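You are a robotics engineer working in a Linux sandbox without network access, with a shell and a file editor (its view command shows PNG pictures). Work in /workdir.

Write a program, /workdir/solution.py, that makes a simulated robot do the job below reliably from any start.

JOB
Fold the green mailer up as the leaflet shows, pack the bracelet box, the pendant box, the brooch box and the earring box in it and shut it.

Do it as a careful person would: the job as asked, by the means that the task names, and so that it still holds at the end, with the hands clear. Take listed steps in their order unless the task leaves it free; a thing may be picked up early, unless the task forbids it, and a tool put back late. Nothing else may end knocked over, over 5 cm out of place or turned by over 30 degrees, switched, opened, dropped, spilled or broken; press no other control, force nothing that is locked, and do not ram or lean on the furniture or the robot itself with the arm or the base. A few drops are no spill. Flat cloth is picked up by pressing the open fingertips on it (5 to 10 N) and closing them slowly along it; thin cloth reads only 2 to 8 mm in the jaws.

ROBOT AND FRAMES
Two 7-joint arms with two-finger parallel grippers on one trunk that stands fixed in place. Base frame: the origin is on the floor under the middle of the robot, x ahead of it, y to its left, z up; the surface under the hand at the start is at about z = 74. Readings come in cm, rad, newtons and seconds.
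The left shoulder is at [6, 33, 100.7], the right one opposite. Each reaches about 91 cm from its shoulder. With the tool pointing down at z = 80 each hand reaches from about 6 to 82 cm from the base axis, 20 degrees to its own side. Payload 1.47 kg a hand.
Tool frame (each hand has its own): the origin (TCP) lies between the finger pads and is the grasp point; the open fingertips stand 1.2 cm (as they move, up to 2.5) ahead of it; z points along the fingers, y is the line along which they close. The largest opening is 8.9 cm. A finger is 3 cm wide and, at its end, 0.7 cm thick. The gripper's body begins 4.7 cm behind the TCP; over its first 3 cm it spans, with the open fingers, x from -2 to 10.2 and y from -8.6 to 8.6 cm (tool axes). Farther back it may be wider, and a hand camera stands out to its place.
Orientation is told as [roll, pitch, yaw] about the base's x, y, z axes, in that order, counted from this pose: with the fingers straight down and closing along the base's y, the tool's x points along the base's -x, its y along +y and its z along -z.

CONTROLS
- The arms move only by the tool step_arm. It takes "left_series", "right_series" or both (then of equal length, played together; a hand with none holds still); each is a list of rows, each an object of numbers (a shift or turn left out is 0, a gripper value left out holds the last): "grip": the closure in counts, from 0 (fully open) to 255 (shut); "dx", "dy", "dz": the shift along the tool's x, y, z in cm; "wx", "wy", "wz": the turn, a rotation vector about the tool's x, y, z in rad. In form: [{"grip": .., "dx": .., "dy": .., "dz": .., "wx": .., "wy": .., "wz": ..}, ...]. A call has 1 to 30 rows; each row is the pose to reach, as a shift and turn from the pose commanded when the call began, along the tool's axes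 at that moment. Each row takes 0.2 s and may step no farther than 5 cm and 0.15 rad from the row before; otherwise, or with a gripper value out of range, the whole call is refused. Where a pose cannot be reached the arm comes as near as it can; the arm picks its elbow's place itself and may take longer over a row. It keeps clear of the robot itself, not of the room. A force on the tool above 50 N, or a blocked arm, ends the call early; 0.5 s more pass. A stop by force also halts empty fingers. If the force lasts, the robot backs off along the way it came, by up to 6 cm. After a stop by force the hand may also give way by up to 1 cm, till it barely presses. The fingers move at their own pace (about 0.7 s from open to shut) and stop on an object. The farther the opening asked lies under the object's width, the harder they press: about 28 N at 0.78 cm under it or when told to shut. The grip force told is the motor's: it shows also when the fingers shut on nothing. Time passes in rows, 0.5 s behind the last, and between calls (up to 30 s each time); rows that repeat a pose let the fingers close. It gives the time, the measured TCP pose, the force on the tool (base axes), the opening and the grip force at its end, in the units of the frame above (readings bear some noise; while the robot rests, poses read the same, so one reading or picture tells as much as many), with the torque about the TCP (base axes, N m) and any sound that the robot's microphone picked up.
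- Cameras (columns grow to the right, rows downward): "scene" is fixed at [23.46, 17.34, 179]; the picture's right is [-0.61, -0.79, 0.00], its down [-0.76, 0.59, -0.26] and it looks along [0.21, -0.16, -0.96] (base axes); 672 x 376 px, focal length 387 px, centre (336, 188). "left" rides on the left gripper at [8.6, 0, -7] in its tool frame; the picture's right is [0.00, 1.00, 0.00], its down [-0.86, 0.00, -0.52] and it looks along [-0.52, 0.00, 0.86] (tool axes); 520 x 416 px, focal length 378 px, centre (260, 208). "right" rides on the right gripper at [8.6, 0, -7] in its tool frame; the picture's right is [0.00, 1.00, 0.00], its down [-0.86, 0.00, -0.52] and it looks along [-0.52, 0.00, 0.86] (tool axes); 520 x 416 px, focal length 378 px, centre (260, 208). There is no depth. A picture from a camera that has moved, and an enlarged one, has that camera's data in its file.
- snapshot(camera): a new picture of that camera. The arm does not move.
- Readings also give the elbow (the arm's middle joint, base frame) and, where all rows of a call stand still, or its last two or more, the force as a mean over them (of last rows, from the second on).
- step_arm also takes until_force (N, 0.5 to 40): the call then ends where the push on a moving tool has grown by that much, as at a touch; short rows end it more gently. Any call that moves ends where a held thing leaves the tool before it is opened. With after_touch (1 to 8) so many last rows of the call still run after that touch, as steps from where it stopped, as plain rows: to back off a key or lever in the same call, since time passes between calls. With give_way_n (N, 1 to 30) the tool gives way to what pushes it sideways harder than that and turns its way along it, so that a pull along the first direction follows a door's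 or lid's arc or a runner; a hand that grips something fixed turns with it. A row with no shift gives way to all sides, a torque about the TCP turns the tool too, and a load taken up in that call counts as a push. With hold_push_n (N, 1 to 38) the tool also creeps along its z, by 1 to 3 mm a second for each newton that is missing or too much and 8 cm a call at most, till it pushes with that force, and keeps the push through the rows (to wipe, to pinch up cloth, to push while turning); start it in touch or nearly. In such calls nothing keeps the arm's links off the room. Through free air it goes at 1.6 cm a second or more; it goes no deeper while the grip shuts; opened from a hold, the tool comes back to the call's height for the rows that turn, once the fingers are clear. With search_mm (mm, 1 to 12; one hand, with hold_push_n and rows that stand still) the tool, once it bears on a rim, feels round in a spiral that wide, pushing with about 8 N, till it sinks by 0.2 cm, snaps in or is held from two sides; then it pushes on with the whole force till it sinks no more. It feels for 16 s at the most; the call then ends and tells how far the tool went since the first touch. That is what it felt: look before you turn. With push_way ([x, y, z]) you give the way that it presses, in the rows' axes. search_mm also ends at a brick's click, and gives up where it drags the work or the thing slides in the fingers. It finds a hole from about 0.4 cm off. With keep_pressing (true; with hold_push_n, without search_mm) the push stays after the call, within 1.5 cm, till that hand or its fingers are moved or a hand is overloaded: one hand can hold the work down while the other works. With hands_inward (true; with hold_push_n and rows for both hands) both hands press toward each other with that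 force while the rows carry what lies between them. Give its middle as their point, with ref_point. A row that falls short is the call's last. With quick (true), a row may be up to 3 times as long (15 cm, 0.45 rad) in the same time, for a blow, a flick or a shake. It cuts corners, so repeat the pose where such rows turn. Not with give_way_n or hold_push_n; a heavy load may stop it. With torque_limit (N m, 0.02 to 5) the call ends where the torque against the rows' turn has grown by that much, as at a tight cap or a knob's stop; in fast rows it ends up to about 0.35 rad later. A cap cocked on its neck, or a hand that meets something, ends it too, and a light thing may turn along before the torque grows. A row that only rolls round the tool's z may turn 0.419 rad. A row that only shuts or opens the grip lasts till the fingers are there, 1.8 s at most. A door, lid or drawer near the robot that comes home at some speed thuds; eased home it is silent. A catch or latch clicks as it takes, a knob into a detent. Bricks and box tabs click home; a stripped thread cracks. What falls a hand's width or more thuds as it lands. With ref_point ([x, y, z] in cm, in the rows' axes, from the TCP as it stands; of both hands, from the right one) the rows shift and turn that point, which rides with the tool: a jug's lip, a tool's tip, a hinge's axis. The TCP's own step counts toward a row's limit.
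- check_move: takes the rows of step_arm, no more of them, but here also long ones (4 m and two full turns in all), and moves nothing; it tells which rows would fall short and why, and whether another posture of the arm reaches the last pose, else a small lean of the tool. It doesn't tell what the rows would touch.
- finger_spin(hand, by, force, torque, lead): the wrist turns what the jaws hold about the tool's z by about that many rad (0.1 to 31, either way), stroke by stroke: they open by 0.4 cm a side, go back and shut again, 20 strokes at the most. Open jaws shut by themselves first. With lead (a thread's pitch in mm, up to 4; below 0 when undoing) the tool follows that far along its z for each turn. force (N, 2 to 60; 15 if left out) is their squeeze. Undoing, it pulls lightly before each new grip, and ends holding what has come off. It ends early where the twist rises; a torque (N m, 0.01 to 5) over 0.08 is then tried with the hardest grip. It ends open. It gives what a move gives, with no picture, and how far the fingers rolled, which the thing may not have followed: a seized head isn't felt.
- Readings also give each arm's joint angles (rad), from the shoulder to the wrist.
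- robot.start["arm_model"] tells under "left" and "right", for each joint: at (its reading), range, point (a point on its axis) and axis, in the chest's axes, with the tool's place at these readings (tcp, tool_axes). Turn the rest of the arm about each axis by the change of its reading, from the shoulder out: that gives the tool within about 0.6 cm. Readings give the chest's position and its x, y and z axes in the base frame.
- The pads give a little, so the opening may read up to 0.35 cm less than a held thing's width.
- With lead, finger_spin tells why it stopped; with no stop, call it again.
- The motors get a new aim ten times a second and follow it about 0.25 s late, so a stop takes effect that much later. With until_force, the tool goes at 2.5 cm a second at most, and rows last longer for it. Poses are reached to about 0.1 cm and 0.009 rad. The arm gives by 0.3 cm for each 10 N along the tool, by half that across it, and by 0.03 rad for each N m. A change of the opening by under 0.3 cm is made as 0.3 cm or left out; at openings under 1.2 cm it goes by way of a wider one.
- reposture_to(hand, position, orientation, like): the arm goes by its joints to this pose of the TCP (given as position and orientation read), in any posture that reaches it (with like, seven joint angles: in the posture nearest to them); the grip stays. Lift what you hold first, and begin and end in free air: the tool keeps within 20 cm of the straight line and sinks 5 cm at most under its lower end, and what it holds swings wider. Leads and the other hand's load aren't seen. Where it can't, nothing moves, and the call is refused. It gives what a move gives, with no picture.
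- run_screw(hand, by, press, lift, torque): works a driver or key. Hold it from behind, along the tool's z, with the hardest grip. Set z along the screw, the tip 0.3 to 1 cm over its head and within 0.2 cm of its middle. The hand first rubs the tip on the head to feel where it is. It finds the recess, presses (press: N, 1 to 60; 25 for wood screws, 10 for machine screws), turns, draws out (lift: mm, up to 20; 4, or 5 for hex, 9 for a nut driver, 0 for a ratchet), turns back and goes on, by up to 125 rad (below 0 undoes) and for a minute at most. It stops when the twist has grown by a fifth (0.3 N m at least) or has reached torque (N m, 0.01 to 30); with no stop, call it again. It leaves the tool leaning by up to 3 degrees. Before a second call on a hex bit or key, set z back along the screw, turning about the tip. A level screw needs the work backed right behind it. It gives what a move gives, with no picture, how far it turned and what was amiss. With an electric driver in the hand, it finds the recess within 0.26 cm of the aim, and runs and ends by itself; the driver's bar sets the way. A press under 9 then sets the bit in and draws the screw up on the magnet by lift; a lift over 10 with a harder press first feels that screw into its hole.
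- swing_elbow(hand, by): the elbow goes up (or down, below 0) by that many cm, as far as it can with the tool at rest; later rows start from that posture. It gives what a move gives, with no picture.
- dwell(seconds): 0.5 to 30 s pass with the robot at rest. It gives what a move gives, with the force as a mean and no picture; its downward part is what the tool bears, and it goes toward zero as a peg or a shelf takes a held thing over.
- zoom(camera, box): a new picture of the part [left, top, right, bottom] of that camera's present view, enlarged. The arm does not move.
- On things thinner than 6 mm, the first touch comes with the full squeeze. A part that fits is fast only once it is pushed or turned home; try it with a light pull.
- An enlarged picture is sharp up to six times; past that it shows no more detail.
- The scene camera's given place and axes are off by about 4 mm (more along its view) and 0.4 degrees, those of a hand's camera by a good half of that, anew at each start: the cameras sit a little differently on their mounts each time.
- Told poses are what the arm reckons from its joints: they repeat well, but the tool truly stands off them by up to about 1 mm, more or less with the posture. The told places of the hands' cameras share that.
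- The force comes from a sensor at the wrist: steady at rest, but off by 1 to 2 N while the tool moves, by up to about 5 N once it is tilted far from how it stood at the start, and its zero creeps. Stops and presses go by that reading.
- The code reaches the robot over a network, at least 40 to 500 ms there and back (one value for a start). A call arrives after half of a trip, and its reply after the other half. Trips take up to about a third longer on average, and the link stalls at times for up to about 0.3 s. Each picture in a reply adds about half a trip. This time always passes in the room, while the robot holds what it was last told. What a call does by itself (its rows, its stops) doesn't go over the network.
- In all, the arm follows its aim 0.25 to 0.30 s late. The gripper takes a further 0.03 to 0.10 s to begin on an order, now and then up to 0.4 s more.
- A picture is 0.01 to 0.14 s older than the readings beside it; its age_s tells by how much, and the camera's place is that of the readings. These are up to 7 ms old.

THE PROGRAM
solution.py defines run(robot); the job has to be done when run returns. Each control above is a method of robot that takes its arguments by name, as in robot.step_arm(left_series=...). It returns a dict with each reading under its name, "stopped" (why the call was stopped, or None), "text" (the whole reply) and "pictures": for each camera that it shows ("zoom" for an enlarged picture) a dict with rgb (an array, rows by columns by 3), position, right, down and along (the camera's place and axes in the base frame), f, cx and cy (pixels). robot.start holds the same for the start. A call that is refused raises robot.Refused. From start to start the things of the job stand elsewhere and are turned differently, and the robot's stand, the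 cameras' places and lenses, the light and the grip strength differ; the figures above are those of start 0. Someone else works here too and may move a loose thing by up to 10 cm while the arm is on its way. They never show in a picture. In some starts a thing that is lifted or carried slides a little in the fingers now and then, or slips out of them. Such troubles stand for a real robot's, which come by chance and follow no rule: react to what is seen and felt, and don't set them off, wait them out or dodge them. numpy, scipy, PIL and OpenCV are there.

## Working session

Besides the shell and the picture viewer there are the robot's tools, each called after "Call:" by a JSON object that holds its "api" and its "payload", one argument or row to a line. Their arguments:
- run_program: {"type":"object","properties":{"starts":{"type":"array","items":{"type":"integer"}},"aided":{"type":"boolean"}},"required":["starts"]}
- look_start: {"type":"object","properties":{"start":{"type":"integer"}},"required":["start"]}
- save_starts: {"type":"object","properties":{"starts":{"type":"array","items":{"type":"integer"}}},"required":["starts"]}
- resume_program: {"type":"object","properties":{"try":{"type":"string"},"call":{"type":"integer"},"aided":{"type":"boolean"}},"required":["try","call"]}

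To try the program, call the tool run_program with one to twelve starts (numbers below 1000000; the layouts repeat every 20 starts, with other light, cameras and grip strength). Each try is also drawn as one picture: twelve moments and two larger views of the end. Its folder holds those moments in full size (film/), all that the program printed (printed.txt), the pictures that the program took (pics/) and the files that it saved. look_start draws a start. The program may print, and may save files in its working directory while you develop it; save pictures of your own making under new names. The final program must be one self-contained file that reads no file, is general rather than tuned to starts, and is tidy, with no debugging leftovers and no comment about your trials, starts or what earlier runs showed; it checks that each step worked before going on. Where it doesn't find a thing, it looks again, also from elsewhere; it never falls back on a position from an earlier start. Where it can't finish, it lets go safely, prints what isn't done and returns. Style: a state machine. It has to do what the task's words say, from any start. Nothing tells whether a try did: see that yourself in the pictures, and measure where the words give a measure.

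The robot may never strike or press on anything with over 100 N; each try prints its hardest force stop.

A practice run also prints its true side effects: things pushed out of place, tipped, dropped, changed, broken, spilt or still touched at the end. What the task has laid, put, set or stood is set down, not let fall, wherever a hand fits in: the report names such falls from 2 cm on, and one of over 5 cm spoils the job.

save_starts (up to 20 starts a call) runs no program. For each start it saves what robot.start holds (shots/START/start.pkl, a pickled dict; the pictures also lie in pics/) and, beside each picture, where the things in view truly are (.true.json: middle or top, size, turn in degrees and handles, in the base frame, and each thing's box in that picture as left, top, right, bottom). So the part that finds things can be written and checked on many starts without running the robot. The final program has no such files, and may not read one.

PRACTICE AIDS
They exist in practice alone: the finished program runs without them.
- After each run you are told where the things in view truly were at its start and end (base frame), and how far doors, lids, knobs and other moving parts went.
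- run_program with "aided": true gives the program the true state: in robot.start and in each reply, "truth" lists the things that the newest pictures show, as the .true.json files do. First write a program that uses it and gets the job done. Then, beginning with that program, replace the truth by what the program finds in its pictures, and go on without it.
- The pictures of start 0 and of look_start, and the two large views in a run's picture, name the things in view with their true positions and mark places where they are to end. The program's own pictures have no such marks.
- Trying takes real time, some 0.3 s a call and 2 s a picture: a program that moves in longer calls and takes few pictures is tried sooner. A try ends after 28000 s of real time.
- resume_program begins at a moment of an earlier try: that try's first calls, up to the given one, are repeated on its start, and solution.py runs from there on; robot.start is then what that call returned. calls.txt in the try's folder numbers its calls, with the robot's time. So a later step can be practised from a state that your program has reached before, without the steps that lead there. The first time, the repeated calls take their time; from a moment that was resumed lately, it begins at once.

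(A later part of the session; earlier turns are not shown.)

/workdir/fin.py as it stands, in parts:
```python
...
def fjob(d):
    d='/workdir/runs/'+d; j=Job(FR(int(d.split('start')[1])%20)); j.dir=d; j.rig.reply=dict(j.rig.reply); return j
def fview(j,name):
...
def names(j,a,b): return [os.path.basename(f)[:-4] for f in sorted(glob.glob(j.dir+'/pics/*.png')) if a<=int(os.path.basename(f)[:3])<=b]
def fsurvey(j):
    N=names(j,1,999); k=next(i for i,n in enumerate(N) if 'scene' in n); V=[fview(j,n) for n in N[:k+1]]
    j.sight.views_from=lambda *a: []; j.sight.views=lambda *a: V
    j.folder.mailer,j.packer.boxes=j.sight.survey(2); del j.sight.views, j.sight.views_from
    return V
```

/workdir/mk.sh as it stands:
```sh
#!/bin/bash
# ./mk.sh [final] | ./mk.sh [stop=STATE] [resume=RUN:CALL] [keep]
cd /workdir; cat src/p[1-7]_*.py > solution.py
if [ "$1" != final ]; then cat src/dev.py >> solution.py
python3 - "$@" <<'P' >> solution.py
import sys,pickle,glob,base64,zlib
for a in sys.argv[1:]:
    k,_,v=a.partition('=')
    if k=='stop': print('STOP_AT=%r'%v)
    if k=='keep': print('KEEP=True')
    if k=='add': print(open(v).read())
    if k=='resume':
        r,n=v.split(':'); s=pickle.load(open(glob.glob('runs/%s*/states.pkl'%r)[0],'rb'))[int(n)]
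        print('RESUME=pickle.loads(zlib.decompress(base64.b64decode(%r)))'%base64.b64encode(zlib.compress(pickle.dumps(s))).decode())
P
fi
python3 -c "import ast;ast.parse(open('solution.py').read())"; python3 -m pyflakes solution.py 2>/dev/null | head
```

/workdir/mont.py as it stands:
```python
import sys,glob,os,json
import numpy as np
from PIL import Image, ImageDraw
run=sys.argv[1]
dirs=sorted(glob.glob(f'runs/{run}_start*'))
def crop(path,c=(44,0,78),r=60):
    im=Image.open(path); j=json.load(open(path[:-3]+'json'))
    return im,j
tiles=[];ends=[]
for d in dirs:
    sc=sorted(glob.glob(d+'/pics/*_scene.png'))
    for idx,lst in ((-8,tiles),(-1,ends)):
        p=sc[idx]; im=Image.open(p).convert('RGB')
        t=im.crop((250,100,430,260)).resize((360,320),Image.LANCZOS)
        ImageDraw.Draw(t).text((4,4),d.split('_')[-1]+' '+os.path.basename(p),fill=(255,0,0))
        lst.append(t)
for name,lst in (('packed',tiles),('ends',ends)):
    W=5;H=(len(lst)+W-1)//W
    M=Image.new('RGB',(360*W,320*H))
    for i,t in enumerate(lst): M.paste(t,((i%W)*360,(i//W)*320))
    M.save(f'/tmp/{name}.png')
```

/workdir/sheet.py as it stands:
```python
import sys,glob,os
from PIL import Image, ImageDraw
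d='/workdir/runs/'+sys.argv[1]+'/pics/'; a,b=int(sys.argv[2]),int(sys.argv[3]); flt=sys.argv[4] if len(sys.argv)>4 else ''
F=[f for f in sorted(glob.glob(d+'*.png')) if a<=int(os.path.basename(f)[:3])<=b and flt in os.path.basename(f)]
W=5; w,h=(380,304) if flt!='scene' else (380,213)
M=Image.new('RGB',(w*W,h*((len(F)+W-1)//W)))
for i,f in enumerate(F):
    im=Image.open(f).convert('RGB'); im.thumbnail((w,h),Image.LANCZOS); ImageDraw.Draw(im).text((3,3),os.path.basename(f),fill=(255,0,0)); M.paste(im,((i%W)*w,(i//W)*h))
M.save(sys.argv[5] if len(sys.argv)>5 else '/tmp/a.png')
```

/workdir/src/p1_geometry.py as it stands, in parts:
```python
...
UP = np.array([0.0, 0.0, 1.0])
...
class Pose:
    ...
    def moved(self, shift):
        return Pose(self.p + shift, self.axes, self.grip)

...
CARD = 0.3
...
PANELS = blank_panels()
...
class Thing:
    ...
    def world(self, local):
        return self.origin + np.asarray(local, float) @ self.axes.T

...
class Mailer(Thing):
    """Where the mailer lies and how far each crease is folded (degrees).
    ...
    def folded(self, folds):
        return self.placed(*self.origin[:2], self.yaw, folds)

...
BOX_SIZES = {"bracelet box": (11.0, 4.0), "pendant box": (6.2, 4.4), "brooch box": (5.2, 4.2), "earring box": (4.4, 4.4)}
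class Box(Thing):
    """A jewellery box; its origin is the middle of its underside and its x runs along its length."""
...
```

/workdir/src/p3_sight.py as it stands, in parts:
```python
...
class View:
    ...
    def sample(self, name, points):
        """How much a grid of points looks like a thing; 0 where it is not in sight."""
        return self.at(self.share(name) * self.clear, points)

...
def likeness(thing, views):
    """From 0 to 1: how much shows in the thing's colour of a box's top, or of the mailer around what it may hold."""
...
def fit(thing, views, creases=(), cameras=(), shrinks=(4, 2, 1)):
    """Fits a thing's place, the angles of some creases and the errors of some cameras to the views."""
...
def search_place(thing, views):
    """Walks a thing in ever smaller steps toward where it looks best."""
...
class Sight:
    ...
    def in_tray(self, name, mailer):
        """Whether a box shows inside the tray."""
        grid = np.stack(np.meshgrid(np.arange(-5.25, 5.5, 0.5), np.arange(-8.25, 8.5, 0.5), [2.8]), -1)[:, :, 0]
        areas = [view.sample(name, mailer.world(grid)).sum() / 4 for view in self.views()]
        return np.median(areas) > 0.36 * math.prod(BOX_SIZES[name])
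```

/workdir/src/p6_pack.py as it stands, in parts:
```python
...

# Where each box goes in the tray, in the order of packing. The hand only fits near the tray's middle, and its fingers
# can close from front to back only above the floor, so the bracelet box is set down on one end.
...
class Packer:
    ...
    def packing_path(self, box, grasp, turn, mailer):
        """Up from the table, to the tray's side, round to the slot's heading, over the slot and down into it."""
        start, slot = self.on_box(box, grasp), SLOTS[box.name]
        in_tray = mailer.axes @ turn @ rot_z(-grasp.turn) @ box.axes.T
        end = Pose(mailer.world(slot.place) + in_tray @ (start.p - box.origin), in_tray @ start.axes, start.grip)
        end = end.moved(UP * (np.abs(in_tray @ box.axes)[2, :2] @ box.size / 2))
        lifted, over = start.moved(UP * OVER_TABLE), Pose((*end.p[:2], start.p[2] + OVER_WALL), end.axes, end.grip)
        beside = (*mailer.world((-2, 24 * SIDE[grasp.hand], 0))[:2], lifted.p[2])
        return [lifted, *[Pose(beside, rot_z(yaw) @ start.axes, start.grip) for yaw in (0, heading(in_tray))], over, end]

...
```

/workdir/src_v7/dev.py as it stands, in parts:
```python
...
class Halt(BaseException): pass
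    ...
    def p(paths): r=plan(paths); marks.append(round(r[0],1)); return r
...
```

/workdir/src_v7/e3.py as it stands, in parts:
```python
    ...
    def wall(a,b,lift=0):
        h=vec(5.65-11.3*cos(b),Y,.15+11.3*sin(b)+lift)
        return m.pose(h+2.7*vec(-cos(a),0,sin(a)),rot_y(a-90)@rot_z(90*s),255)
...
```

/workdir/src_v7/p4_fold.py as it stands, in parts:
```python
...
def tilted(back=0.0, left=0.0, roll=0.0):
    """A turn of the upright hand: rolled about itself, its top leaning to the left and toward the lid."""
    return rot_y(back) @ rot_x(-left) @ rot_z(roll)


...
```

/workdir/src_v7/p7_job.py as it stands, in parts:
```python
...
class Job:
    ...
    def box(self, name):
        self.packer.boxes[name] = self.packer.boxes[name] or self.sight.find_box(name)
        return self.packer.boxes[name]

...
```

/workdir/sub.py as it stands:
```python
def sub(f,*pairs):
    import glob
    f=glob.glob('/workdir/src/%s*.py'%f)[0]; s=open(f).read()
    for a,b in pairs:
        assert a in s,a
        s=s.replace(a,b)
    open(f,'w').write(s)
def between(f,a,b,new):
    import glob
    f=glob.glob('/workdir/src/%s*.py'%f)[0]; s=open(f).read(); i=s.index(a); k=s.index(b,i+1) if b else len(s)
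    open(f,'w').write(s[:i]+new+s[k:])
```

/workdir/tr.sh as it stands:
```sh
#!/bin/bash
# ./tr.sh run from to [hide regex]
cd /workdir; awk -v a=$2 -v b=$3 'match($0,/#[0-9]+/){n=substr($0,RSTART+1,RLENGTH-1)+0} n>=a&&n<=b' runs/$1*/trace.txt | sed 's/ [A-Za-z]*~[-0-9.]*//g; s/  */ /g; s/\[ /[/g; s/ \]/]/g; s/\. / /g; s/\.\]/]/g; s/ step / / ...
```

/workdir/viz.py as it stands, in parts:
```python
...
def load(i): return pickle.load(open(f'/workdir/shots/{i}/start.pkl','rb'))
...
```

```bash
cd /workdir && cat > ed.py <<'EOF'
exec(open('sub.py').read())
between('p6','# Where each box goes','Grasp =','''# Where each box goes in the tray, in the order of packing. The hand only fits near the tray's middle, so the two small
# boxes lie on the long one. Place of the box's underside; turn of the hand in the tray; turns of the hand on the box
# (0: closing across its width); lean of the hand toward its camera; how far the box is shoved toward the back wall.
Slot = collections.namedtuple("Slot", "place turns grips lean shove")
SLOTS = {
    "bracelet box": Slot((-1.3, 0, CARD), (tilted(-5, 0, 90), tilted(-5, 0, -90)), (0, 180), 0, 0),
    "pendant box": Slot((1.9, 0, CARD), (tilted(),), (90, -90), 22, 2.1),
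    "brooch box": Slot((-1.3, -3.15, CARD + Box.height), (tilted(),), (90, -90), 0, 0),
    "earring box": Slot((-1.3, 3.4, CARD + Box.height), (tilted(),), (0, 90, 180, -90), 0, 0),
}
''')
sub('p6',('end.moved(UP * (np.abs(in_tray @ box.axes)[2, :2] @ box.size / 2))','end.moved(UP * box.size[1] / 2 * np.linalg.norm(in_tray[2, :2]))'))
EOF
python3 ed.py; ./mk.sh resume=079_start26:288
cat > t44.py <<'EOF'
# in_tray areas on the pictures of final runs, at each look of the pack stage
exec(open('/workdir/fin.py').read())
import sys
from multiprocessing import Pool
F={k:89.5 for k in PANELS if k not in('base','lid','tuck',('wing',1),('wing',-1))}
def one(d):
    j=fjob(d); fsurvey(j); N=names(j,1,999); out=[d]
    looks=[N[i:i+3] for i in range(len(N)-2) if [n.split('_')[1] for n in N[i:i+3]]==['left','right','scene']]
    m=Mailer(44,0,0).folded(F)
    for L in looks[-22:-4]:
        V=[fview(j,n) for n in L]
        if abs(V[0].place[2]-110)>2: continue
        f=fit(search_place(m,V),V,shrinks=(4,))
        if likeness(f,V)<0.84: continue
        grid = np.stack(np.meshgrid(np.arange(-5.25, 5.5, 0.5), np.arange(-8.25, 8.5, 0.5), [2.8]), -1)[:, :, 0]
        s=' | '.join(' '.join('%.2f'%(v.sample(n,f.world(grid)).sum()/4/math.prod(BOX_SIZES[n])) for v in V) for n in sys.argv[2:])
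        out.append(L[0][:3]+' '+s)
    return out
with Pool(6) as p: R=p.map(one,[os.path.basename(d) for d in sorted(glob.glob('runs/'+sys.argv[1]+'*'))])
pickle.dump(R,open('/tmp/R.pkl','wb'))
EOF
nproc; OMP_NUM_THREADS=1 timeout 550 python3 t44.py '08[56]' 'bracelet box'; python3 - <<'EOF'
import pickle,numpy as np
for r in pickle.load(open('/tmp/R.pkl','rb')):
    A=np.array([[float(x) for x in l.split()[1:]] for l in r[1:]]); md=np.median(A,1)
    lo=A[md<0.36]; print(r[0],'max median without',md[md<0.36].max(),'max single',lo.max(0),'with',md[md>=0.36])
EOF
```

```text
2
085_start100 max median without 0.13 max single [0.07 0.13 0.15] with [1.08 1.08]
085_start101 max median without 0.12 max single [0.1  0.12 0.18] with [1.09 1.09]
085_start102 max median without 0.14 max single [0.07 0.14 0.17] with [1.07 1.07]
085_start103 max median without 0.12 max single [0.12 0.19 0.12] with [1.1 1.1]
085_start104 max median without 0.12 max single [0.1  0.15 0.12] with [1.05 1.06]
085_start105 max median without 0.15 max single [0.07 0.15 0.16] with [1.15 1.15]
085_start106 max median without 0.13 max single [0.1  0.13 0.19] with [1.04 1.06]
085_start107 max median without 0.11 max single [0.06 0.11 0.12] with [1.03 1.02]
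085_start108 max median without 0.11 max single [0.1  0.11 0.13] with [1.04 1.03]
085_start109 max median without 0.15 max single [0.1  0.15 0.15] with [1.03 1.03]
086_start110 max median without 0.1 max single [0.1  0.17 0.  ] with [1.14 1.13 1.2 ]
086_start111 max median without 0.1 max single [0.03 0.1  0.1 ] with [1.02 1.02]
086_start112 max median without 0.13 max single [0.09 0.13 0.16] with [1.04 1.04]
086_start113 max median without 0.12 max single [0.09 0.12 0.18] with [1.06 1.05]
086_start114 max median without 0.13 max single [0.08 0.13 0.22] with [1.07 1.08]
086_start115 max median without 0.16 max single [0.1  0.17 0.21] with [1.09 1.1 ]
086_start116 max median without 0.13 max single [0.09 0.13 0.17] with [1.08 1.09]
086_start117 max median without 0.13 max single [0.07 0.13 0.24] with [1.06 1.03]
086_start118 max median without 0.14 max single [0.1  0.14 0.22] with [1.07 1.08]
086_start119 max median without 0.09 max single [0.09 0.08 0.14] with []
```

Call:
{"api": "resume_program", "payload": {
  "try": "079_start26",
  "call": 288,
  "aided": true
}}

```text
start 26: the program ran to its end; ended at 1078 s after 244 calls; force stops 0; side effects: none; picture: runs/090_start26/film.png
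truly, at the start (base frame, cm): green mailer middle [39.0, 2.3, 74.1], turned -92.0 degrees; bracelet box middle [52.2, 25.2, 74.8], turned -113.0 degrees; green mailer inside top [39.4, 2.3, 74.3], turned -92.0 degrees; pendant box middle [38.7, -37.1, 74.8], turned 85.0 degrees; brooch box middle [57.8, -30.3, 74.8], turned -21.0 degrees; earring box middle [28.7, 32.6, 74.8], turned 171.0 degrees; green mailer left wall top middle [39.5, 18.4, 74.1], turned to 0.0 degrees (shut 90.0, open 0.0); green mailer left outer wall middle [39.4, 15.1, 74.1], turned to -0.0 degrees (shut 90.0, open 0.0); green mailer left inner wall middle [39.6, 21.6, 74.1], turned to 0.0 degrees (shut 90.0, open 0.0); green mailer left back ear middle [47.9, 14.0, 74.1], turned to 0.0 degrees (shut 90.0, open 0.0); green mailer left front ear middle [30.9, 14.6, 74.1], turned to -0.0 degrees (shut 90.0, open 0.0); green mailer left lid wing middle [56.5, 12.6, 74.1], turned to 0.0 degrees (shut 90.0, open 0.0); green mailer back wall middle [47.6, 2.0, 74.1], turned to -0.0 degrees (shut 90.0, open 0.0); green mailer front wall middle [30.4, 2.6, 74.1], turned to 0.0 degrees (shut 90.0, open 0.0); green mailer lid middle [56.0, 1.8, 74.1], turned to -0.0 degrees (shut 90.0, open 0.0); green mailer right inner wall middle [38.4, -17.0, 74.1], turned to 0.0 degrees (shut 90.0, open 0.0)
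truly, at the end (base frame, cm): green mailer right wall top middle [45.8, -11.0, 80.1], turned to 88.9 degrees (shut 90.0, open 0.0); green mailer left wall top middle [44.4, 8.0, 80.1], turned to 87.3 degrees (shut 90.0, open 0.0); green mailer right outer wall middle [45.8, -11.4, 77.1], turned to 89.5 degrees (shut 90.0, open 0.0); green mailer right lid wing middle [45.7, -10.2, 77.6], turned to 89.0 degrees (shut 90.0, open 0.0); green mailer right inner wall middle [45.7, -10.6, 77.2], turned to 90.4 degrees (shut 90.0, open 0.0); green mailer left outer wall middle [44.4, 8.3, 77.1], turned to 89.5 degrees (shut 90.0, open 0.0); green mailer left lid wing middle [44.5, 7.2, 77.7], turned to 89.0 degrees (shut 90.0, open 0.0); green mailer left inner wall middle [44.5, 7.6, 77.2], turned to 92.0 degrees (shut 90.0, open 0.0); ring box lid middle [36.5, -49.5, 74.8], turned -97.0 degrees; green mailer lid middle [45.1, -1.5, 79.8], turned to 91.1 degrees (shut 90.0, open 0.0); gold box neck middle [53.0, -50.0, 75.7], turned -84.0 degrees; green mailer front wall middle [39.4, -1.9, 77.1], turned to 89.1 degrees (shut 90.0, open 0.0); green mailer tuck flap middle [39.7, -1.9, 77.0], turned to 88.5 degrees (shut 90.0, open 0.0); green mailer back wall middle [50.7, -1.1, 77.1], turned to 91.3 degrees (shut 90.0, open 0.0)
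truly, parts that move: green mailer left wall top turns from 90 (shut) to 0 (open) degrees: 0 at the start, 0 to 88.7 on the way, 87.3 at the end; green mailer left outer wall turns from 90 (shut) to 0 (open) degrees: -0 at the start, -0 to 90.4 on the way, 89.5 at the end; green mailer left inner wall turns from 90 (shut) to 0 (open) degrees: 0 at the start, 0 to 92.4 on the way, 92 at the end; green mailer left back ear turns from 90 (shut) to 0 (open) degrees: 0 at the start, 0 to 89.9 on the way, 89.5 at the end; green mailer left front ear turns from 90 (shut) to 0 (open) degrees: -0 at the start, -0 to 90 on the way, 89.5 at the end; green mailer left lid wing turns from 90 (shut) to 0 (open) degrees: 0 at the start, 0 to 172 on the way, 89 at the end; green mailer back wall turns from 90 (shut) to 0 (open) degrees: -0 at the start, -0 to 91.3 on the way, 91.3 at the end; green mailer front wall turns from 90 (shut) to 0 (open) degrees: 0 at the start, 0 to 89.6 on the way, 89.1 at the end
```

```bash
cd /workdir; grep -v marks runs/090*/log.txt | cut -c1-120;  ./tr.sh 090 304 345 "[LR][a-z]*|tu" | grep -vE "marks|seen|truth|box|like" | cut -c1-130 | sed -n '1,7p;28,60p'
```

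```text
PACK #288 t621
   seen [43.8  0.   0.2] L0.92 err [0.1 0.  0.2] li 0
   put bra [52. 35.] [-1.17  0.06  1.1 ] -0
PACK #309 t654
   seen [43.6 -2.   3.1] L0.92 err [0.1 0.  0.1] li -0(-0)
   in True
PACK #312 t654
   seen [43.6 -2.   3.1] L0.92 err [0.1 0.  0.1] li -0(-0)
   put pen [ 39. -37.] [  3.16 -23.74   0.8 ] -8
PACK #326 t682
   seen [43.5 -1.9  3. ] L0.92 err [0.  0.1 0. ] li -0(-0)
   in False
   put pen [ 48. -26.] [4.02 1.03 2.1 ] -3
PACK #355 t730
   seen [44.8 -1.6  3.3] L0.92 err [0.1 0.1 0.3] li -0(-1)
   in True
PACK #358 t730
   seen [44.8 -1.6  3.3] L0.92 err [0.1 0.1 0.3] li -0(-1)
   put bro [ 58. -33.] [-1.26 -3.01  2.8 ] -0
PACK #377 t767
   seen [44.9 -1.6  3.5] L0.92 err [0.1 0.1 0.5] li -0(-1)
   in True
PACK #380 t767
   seen [44.9 -1.6  3.4] L0.92 err [0.1 0.1 0.4] li -0(-1)
   put ear [29. 33.] [ 4.75 24.4   0.8 ] -11
PACK #394 t799
   seen [44.9 -1.7  3.4] L0.92 err [0.1 0.  0.4] li -0(-1)
   in False
   put ear [48. 23.] [-1.32  3.33  2.8 ] -0
PACK #415 t835
   seen [45.1 -1.6  2.9] L0.92 err [ 0.1  0.1 -0.1] li -0(-1)
   in True
LID_FLAPS #418 t835
   seen [45.2 -1.7  2.8] L0.92 err [ 0.2  0.  -0.2] li -0(-1) tu 2(1) Lw 1(0) Rw 1(0)
LID_FLAPS #445 t895
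   seen [45.2 -1.9  3. ] L0.91 err [ 0.2 -0.1 -0. ] li -1(-1) tu 51(59) Lw 0(0) Rw 0(0)
LID_FLAPS #469 t952
   seen [45.3 -2.   2.8] L0.90 err [ 0.2 -0.1 -0.2] li -1(-1) tu 35(59) Lw 1(0) Rw 87(86)
LID_FLAPS #493 t1008
   seen [45.4 -1.9  2.7] L0.89 err [ 0.2 -0.1 -0.3] li -1(-1) tu 88(58) Lw 89(88) Rw 86(86)
SHUT #499 t1019
   seen [45.3 -1.8  2.7] L0.89 err [ 0.1 -0.  -0.3] li -1(-1) tu 84(58)
SHUT #529 t1078
   seen [45.1 -1.5  3.9] L0.89 err [ 0.   0.  -0.1] li 108(91) tu 90
END #532 t1078 real 508 cpu 50 fr~89.1 ba~91.3 li=91.1 tu~88.5 Lfe~89.5 Lbe~89.5 Lw=89.0 Lo=89.5 Lt=87.3 Li=92.0 Rfe~89.
 #304 l 10 [-1.37 -0.04 9.07] F [0 0.7 0.1] w3.96 | [0.32 -2.05 0.1] 3 fr=89.2 ba=89.2
 MOVED #304 green mailer [43.7, 0.0, 74.1] [44.1, -2.0, 74.1]
 #305 l 17 [-1.37 0.05 1.87] F [-0.3 0.9 0.2] w3.96 until=6 | [-0.48 -2.05 0.1] 3 fr=89.1 ba=89.3
 #306 l 1 [-1.37 0.05 1.96] F [-0.4 1 0.5] w4.49 | [-0.28 -2.05 0.1] 3 fr=89.1 ba=89.2
 #307 l 5 [-1.4 0.07 9] F [-0.1 0.5 0.1] w4.49 | [-0.28 -2.05 0.1] 3 fr=89.1 ba=89.2
 #308 l 5 [-1.55 0.1 25.75] F [-0.3 0.2 0.6] w8.88 | [-0.28 -2.05 0.1] 3 fr=89.1 ba=89.2
 #309 repo l 0 [-1.69 29 27.86] F [-0.3 0.3 0.6] w8.88 | [-0.28 -2.05 0.1] 3 fr=88.9 ba=89.4
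 #331 r 6 [-0.01 -23.3 14.11] F [-0.4 -0.1 0] w8.88 | [-0.05 -0.05 0.1] -0 fr=89.1 ba=89.2
 #332 r 2 [0.05 -23.31 9.09] F [0.1 -0 -0.1] w8.88 | [-0.05 -0.05 0.1] -0 fr=89.1 ba=89.2
 #334 r 4 [2.11 -23.66 3.82] F [-0 -0.2 0] w8.57 | [-0.05 -0.05 0.1] -0 fr=89.1 ba=89.2
 #336 r 5 [3.09 -23.8 1.56] F [-0.3 0.1 0] w8.57 until=5 | [-0.05 -0.05 0.1] -0 fr=89.1 ba=89.2
 #337 r 2 [3.34 -23.83 0.91] F [-0.4 -0.1 0.5] w6.12 | [-0.05 -0.05 0.1] -0 fr=89.1 ba=89.2
 #338 r 6 [-1.16 -24.01 5.41] F [-0 -0.3 -0.3] w6.12 | [-0.05 -0.05 0.1] -0 fr=89.1 ba=89.2
 slide [-0 -0 -0]
 #342 r 10 [1.97 0.08 9.36] F [0.2 -0.4 -0.2] w6.12 | [-0.05 -0.05 0.1] -0 fr=89.1 ba=89.2
 #343 r 13 [2.02 -0.02 3.36] F [-0.2 -0.3 0] w6.12 until=6 | [-0.05 -0.05 0.1] -0 fr=89.1 ba=89.2
 #344 r 6 [4.09 0.08 3.4] F [-0.5 -0.6 0.1] w6.12 | [0.56 0.02 0.1] -0 fr=89.1 ba=89.2
 #345 r 5 [4.14 0.08 2.86] F [-0.2 -0.3 0.3] w6.12 until=6 | [0.66 0.01 0.1] -0 fr=89.2 ba=89.1
```

```bash
cd /workdir && ./tr.sh 090 289 305 "[LR][a-z]*|tu" | cut -c1-130; grep -A14 "^# 304" runs/090*/texts.txt | cut -c1-160; ./tr.sh 090 345 356 "[LR][a-z]*|tu" | cut -c1-130 | head -12; python3 sheet.py 090_start26 289 312; grep MOVED runs/079_start26/trace.txt | grep mailer | tail -5
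```

```text
 #292 repo l 0 [8.39 34.57 25.8] F [-0.2 0.6 0.2] w8.88 | [-0.07 -0.05 0.1] -0 fr=89.4 ba=89.4
 #293 l 6 [8.37 34.5 14.84] F [-0.6 0.7 -0.1] w8.88 | [-0.07 -0.05 0.1] -0 fr=89.4 ba=89.4
 #294 l 2 [8.39 34.48 9.8] F [-0.6 0.6 0.2] w8.88 | [-0.07 -0.05 0.1] -0 fr=89.4 ba=89.4
 box bracelet box 1 [52.1 34.5 67.7] err [-0.1 -0 0.7]
 #296 l 4 [8.47 34.41 3.44] F [-0.5 0.5 0.7] w6.07 | [-0.07 -0.05 0.1] -0 fr=89.4 ba=89.4
 like pick bra 0.95
 #298 l 5 [8.46 34.38 0.89] F [0.2 0.8 0.2] w6.07 until=5 | [-0.07 -0.05 0.1] -0 fr=89.4 ba=89.2
 #299 l 2 [8.48 34.38 0.59] F [0.2 0.8 0.3] w3.96 | [-0.07 -0.05 0.1] -0 fr=89.4 ba=89.2
 #300 l 12 [-2.07 24.03 5.09] F [-0.5 0.4 0.1] w3.96 | [-0.07 -0.05 0.1] -0 fr=89.2 ba=89.2
 MOVED #300 bracelet box [52.2, 34.5, 74.9] [41.7, 24.1, 79.3]
 like slide_in_hand bra 0.95
 slide [-0 0 0]
 #304 l 10 [-1.37 -0.04 9.07] F [0 0.7 0.1] w3.96 | [0.32 -2.05 0.1] 3 fr=89.2 ba=89.2
 MOVED #304 green mailer [43.7, 0.0, 74.1] [44.1, -2.0, 74.1]
 MOVED #304 bracelet box [41.7, 24.1, 79.3] [42.4, 0.0, 83.3]
 #305 l 17 [-1.37 0.05 1.87] F [-0.3 0.9 0.2] w3.96 until=6 | [-0.48 -2.05 0.1] 3 fr=89.1 ba=89.3
 MOVED #305 bracelet box [42.4, 0.0, 83.3] [42.5, 0.1, 76.1]
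# 304 step_arm time_s: 642.0
left_position: [42.19, -0.01, 85.45]
left_orientation: [-0.088, -0.005, 1.571]
left_ft_force: [0.0, 0.7, 0.1]
left_torque: [-0.12, -0.01, -0.02]
left_gripper_width: 3.96
left_grip_force: 11.7
left_joint angles: [0.543, 0.185, 0.222, 2.183, -0.157, 0.724, -0.695]
left_elbow: [14.29, 26.61, 128.61]
right_position: [41.98, -29.01, 103.01]
right_orientation: [-0.002, -0.002, 1.574]
right_ft_force: [-0.2, -0.4, -0.2]
right_torque: [0.07, -0.04, 0.0]
right_gripper_width: 8.88
right_grip_force: 0.0
 #345 r 5 [4.14 0.08 2.86] F [-0.2 -0.3 0.3] w6.12 until=6 | [0.66 0.01 0.1] -0 fr=89.2 ba=89.1
 #346 r 4 [4.66 0.54 3.75] F [0.1 -0.2 0.1] w6.12 | [1.07 0.19 0.1] -0 fr=89.2 ba=89.1
 #347 r 6 [4.58 0.5 2.69] F [-0.1 -0.3 0] w6.12 until=6 | [1.07 0.19 0.1] -0 fr=89.2 ba=89.1
 #348 r 4 [3.87 0.49 3.51] F [0.1 -0.1 -0.2] w6.12 | [1.17 0.18 0.1] -0 fr=89.2 ba=89.1
 #349 r 6 [3.97 0.49 2.6] F [-0 -0.4 0.7] w6.12 until=6 | [1.17 0.18 0.1] -0 fr=89.2 ba=89.1
 #350 r 4 [3.29 0.99 3.46] F [-0.2 -0.3 -0.1] w6.12 | [1.17 0.18 0.1] -0 fr=89.2 ba=89.1
 #351 r 6 [3.32 0.91 2.63] F [-0 -0.1 0.9] w6.12 until=6 | [1.17 0.18 0.1] -0 fr=89.2 ba=89.1
 #352 r 1 [3.23 0.99 2.74] F [-0.1 -0.3 0.1] w6.77 | [1.17 0.18 0.1] -0 fr=89.2 ba=89.2
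 #353 r 5 [3.17 0.95 9.73] F [-0.1 -0.4 0] w6.77 | [1.17 0.18 0.1] -0 fr=89.2 ba=89.2
 #354 r 5 [2.95 0.98 25.87] F [-0.1 -0.2 0.4] w8.83 | [1.17 0.18 0.1] -0 fr=89.2 ba=89.2
 #355 repo r 0 [-3.02 -26.94 27.79] F [-0 -0.7 -0.2] w8.83 | [1.17 0.18 0.1] -0 fr=89.4 ba=89.4
 put pen [48 -26] [4.02 1.03 2.1] -3
   MOVED #209 green mailer [44.2, 0.3, 75.9] [44.2, 0.2, 74.2]
   MOVED #228 green mailer [44.3, 0.3, 74.2] [49.9, -12.8, 74.1]
   MOVED #231 green mailer [50.0, -12.9, 74.2] [49.9, -12.9, 76.0]
   MOVED #233 green mailer [50.0, -13.1, 76.0] [50.0, -13.1, 74.2]
   MOVED #262 green mailer [49.6, -13.8, 74.2] [43.8, 0.1, 74.2]Traceback (most recent call last):
    fh = fp.fileno()
         ^^^^^^^^^
AttributeError: '_idat' object has no attribute 'fileno'

During handling of the above exception, another exception occurred:

Traceback (most recent call last):
  File "/workdir/sheet.py", line 9, in <module>
    M.save(sys.argv[5] if len(sys.argv)>5 else '/tmp/a.png')
    ~~~~~~^^^^^^^^^^^^^^^^^^^^^^^^^^^^^^^^^^^^^^^^^^^^^^^^^^
ValueError: cannot write empty image
```

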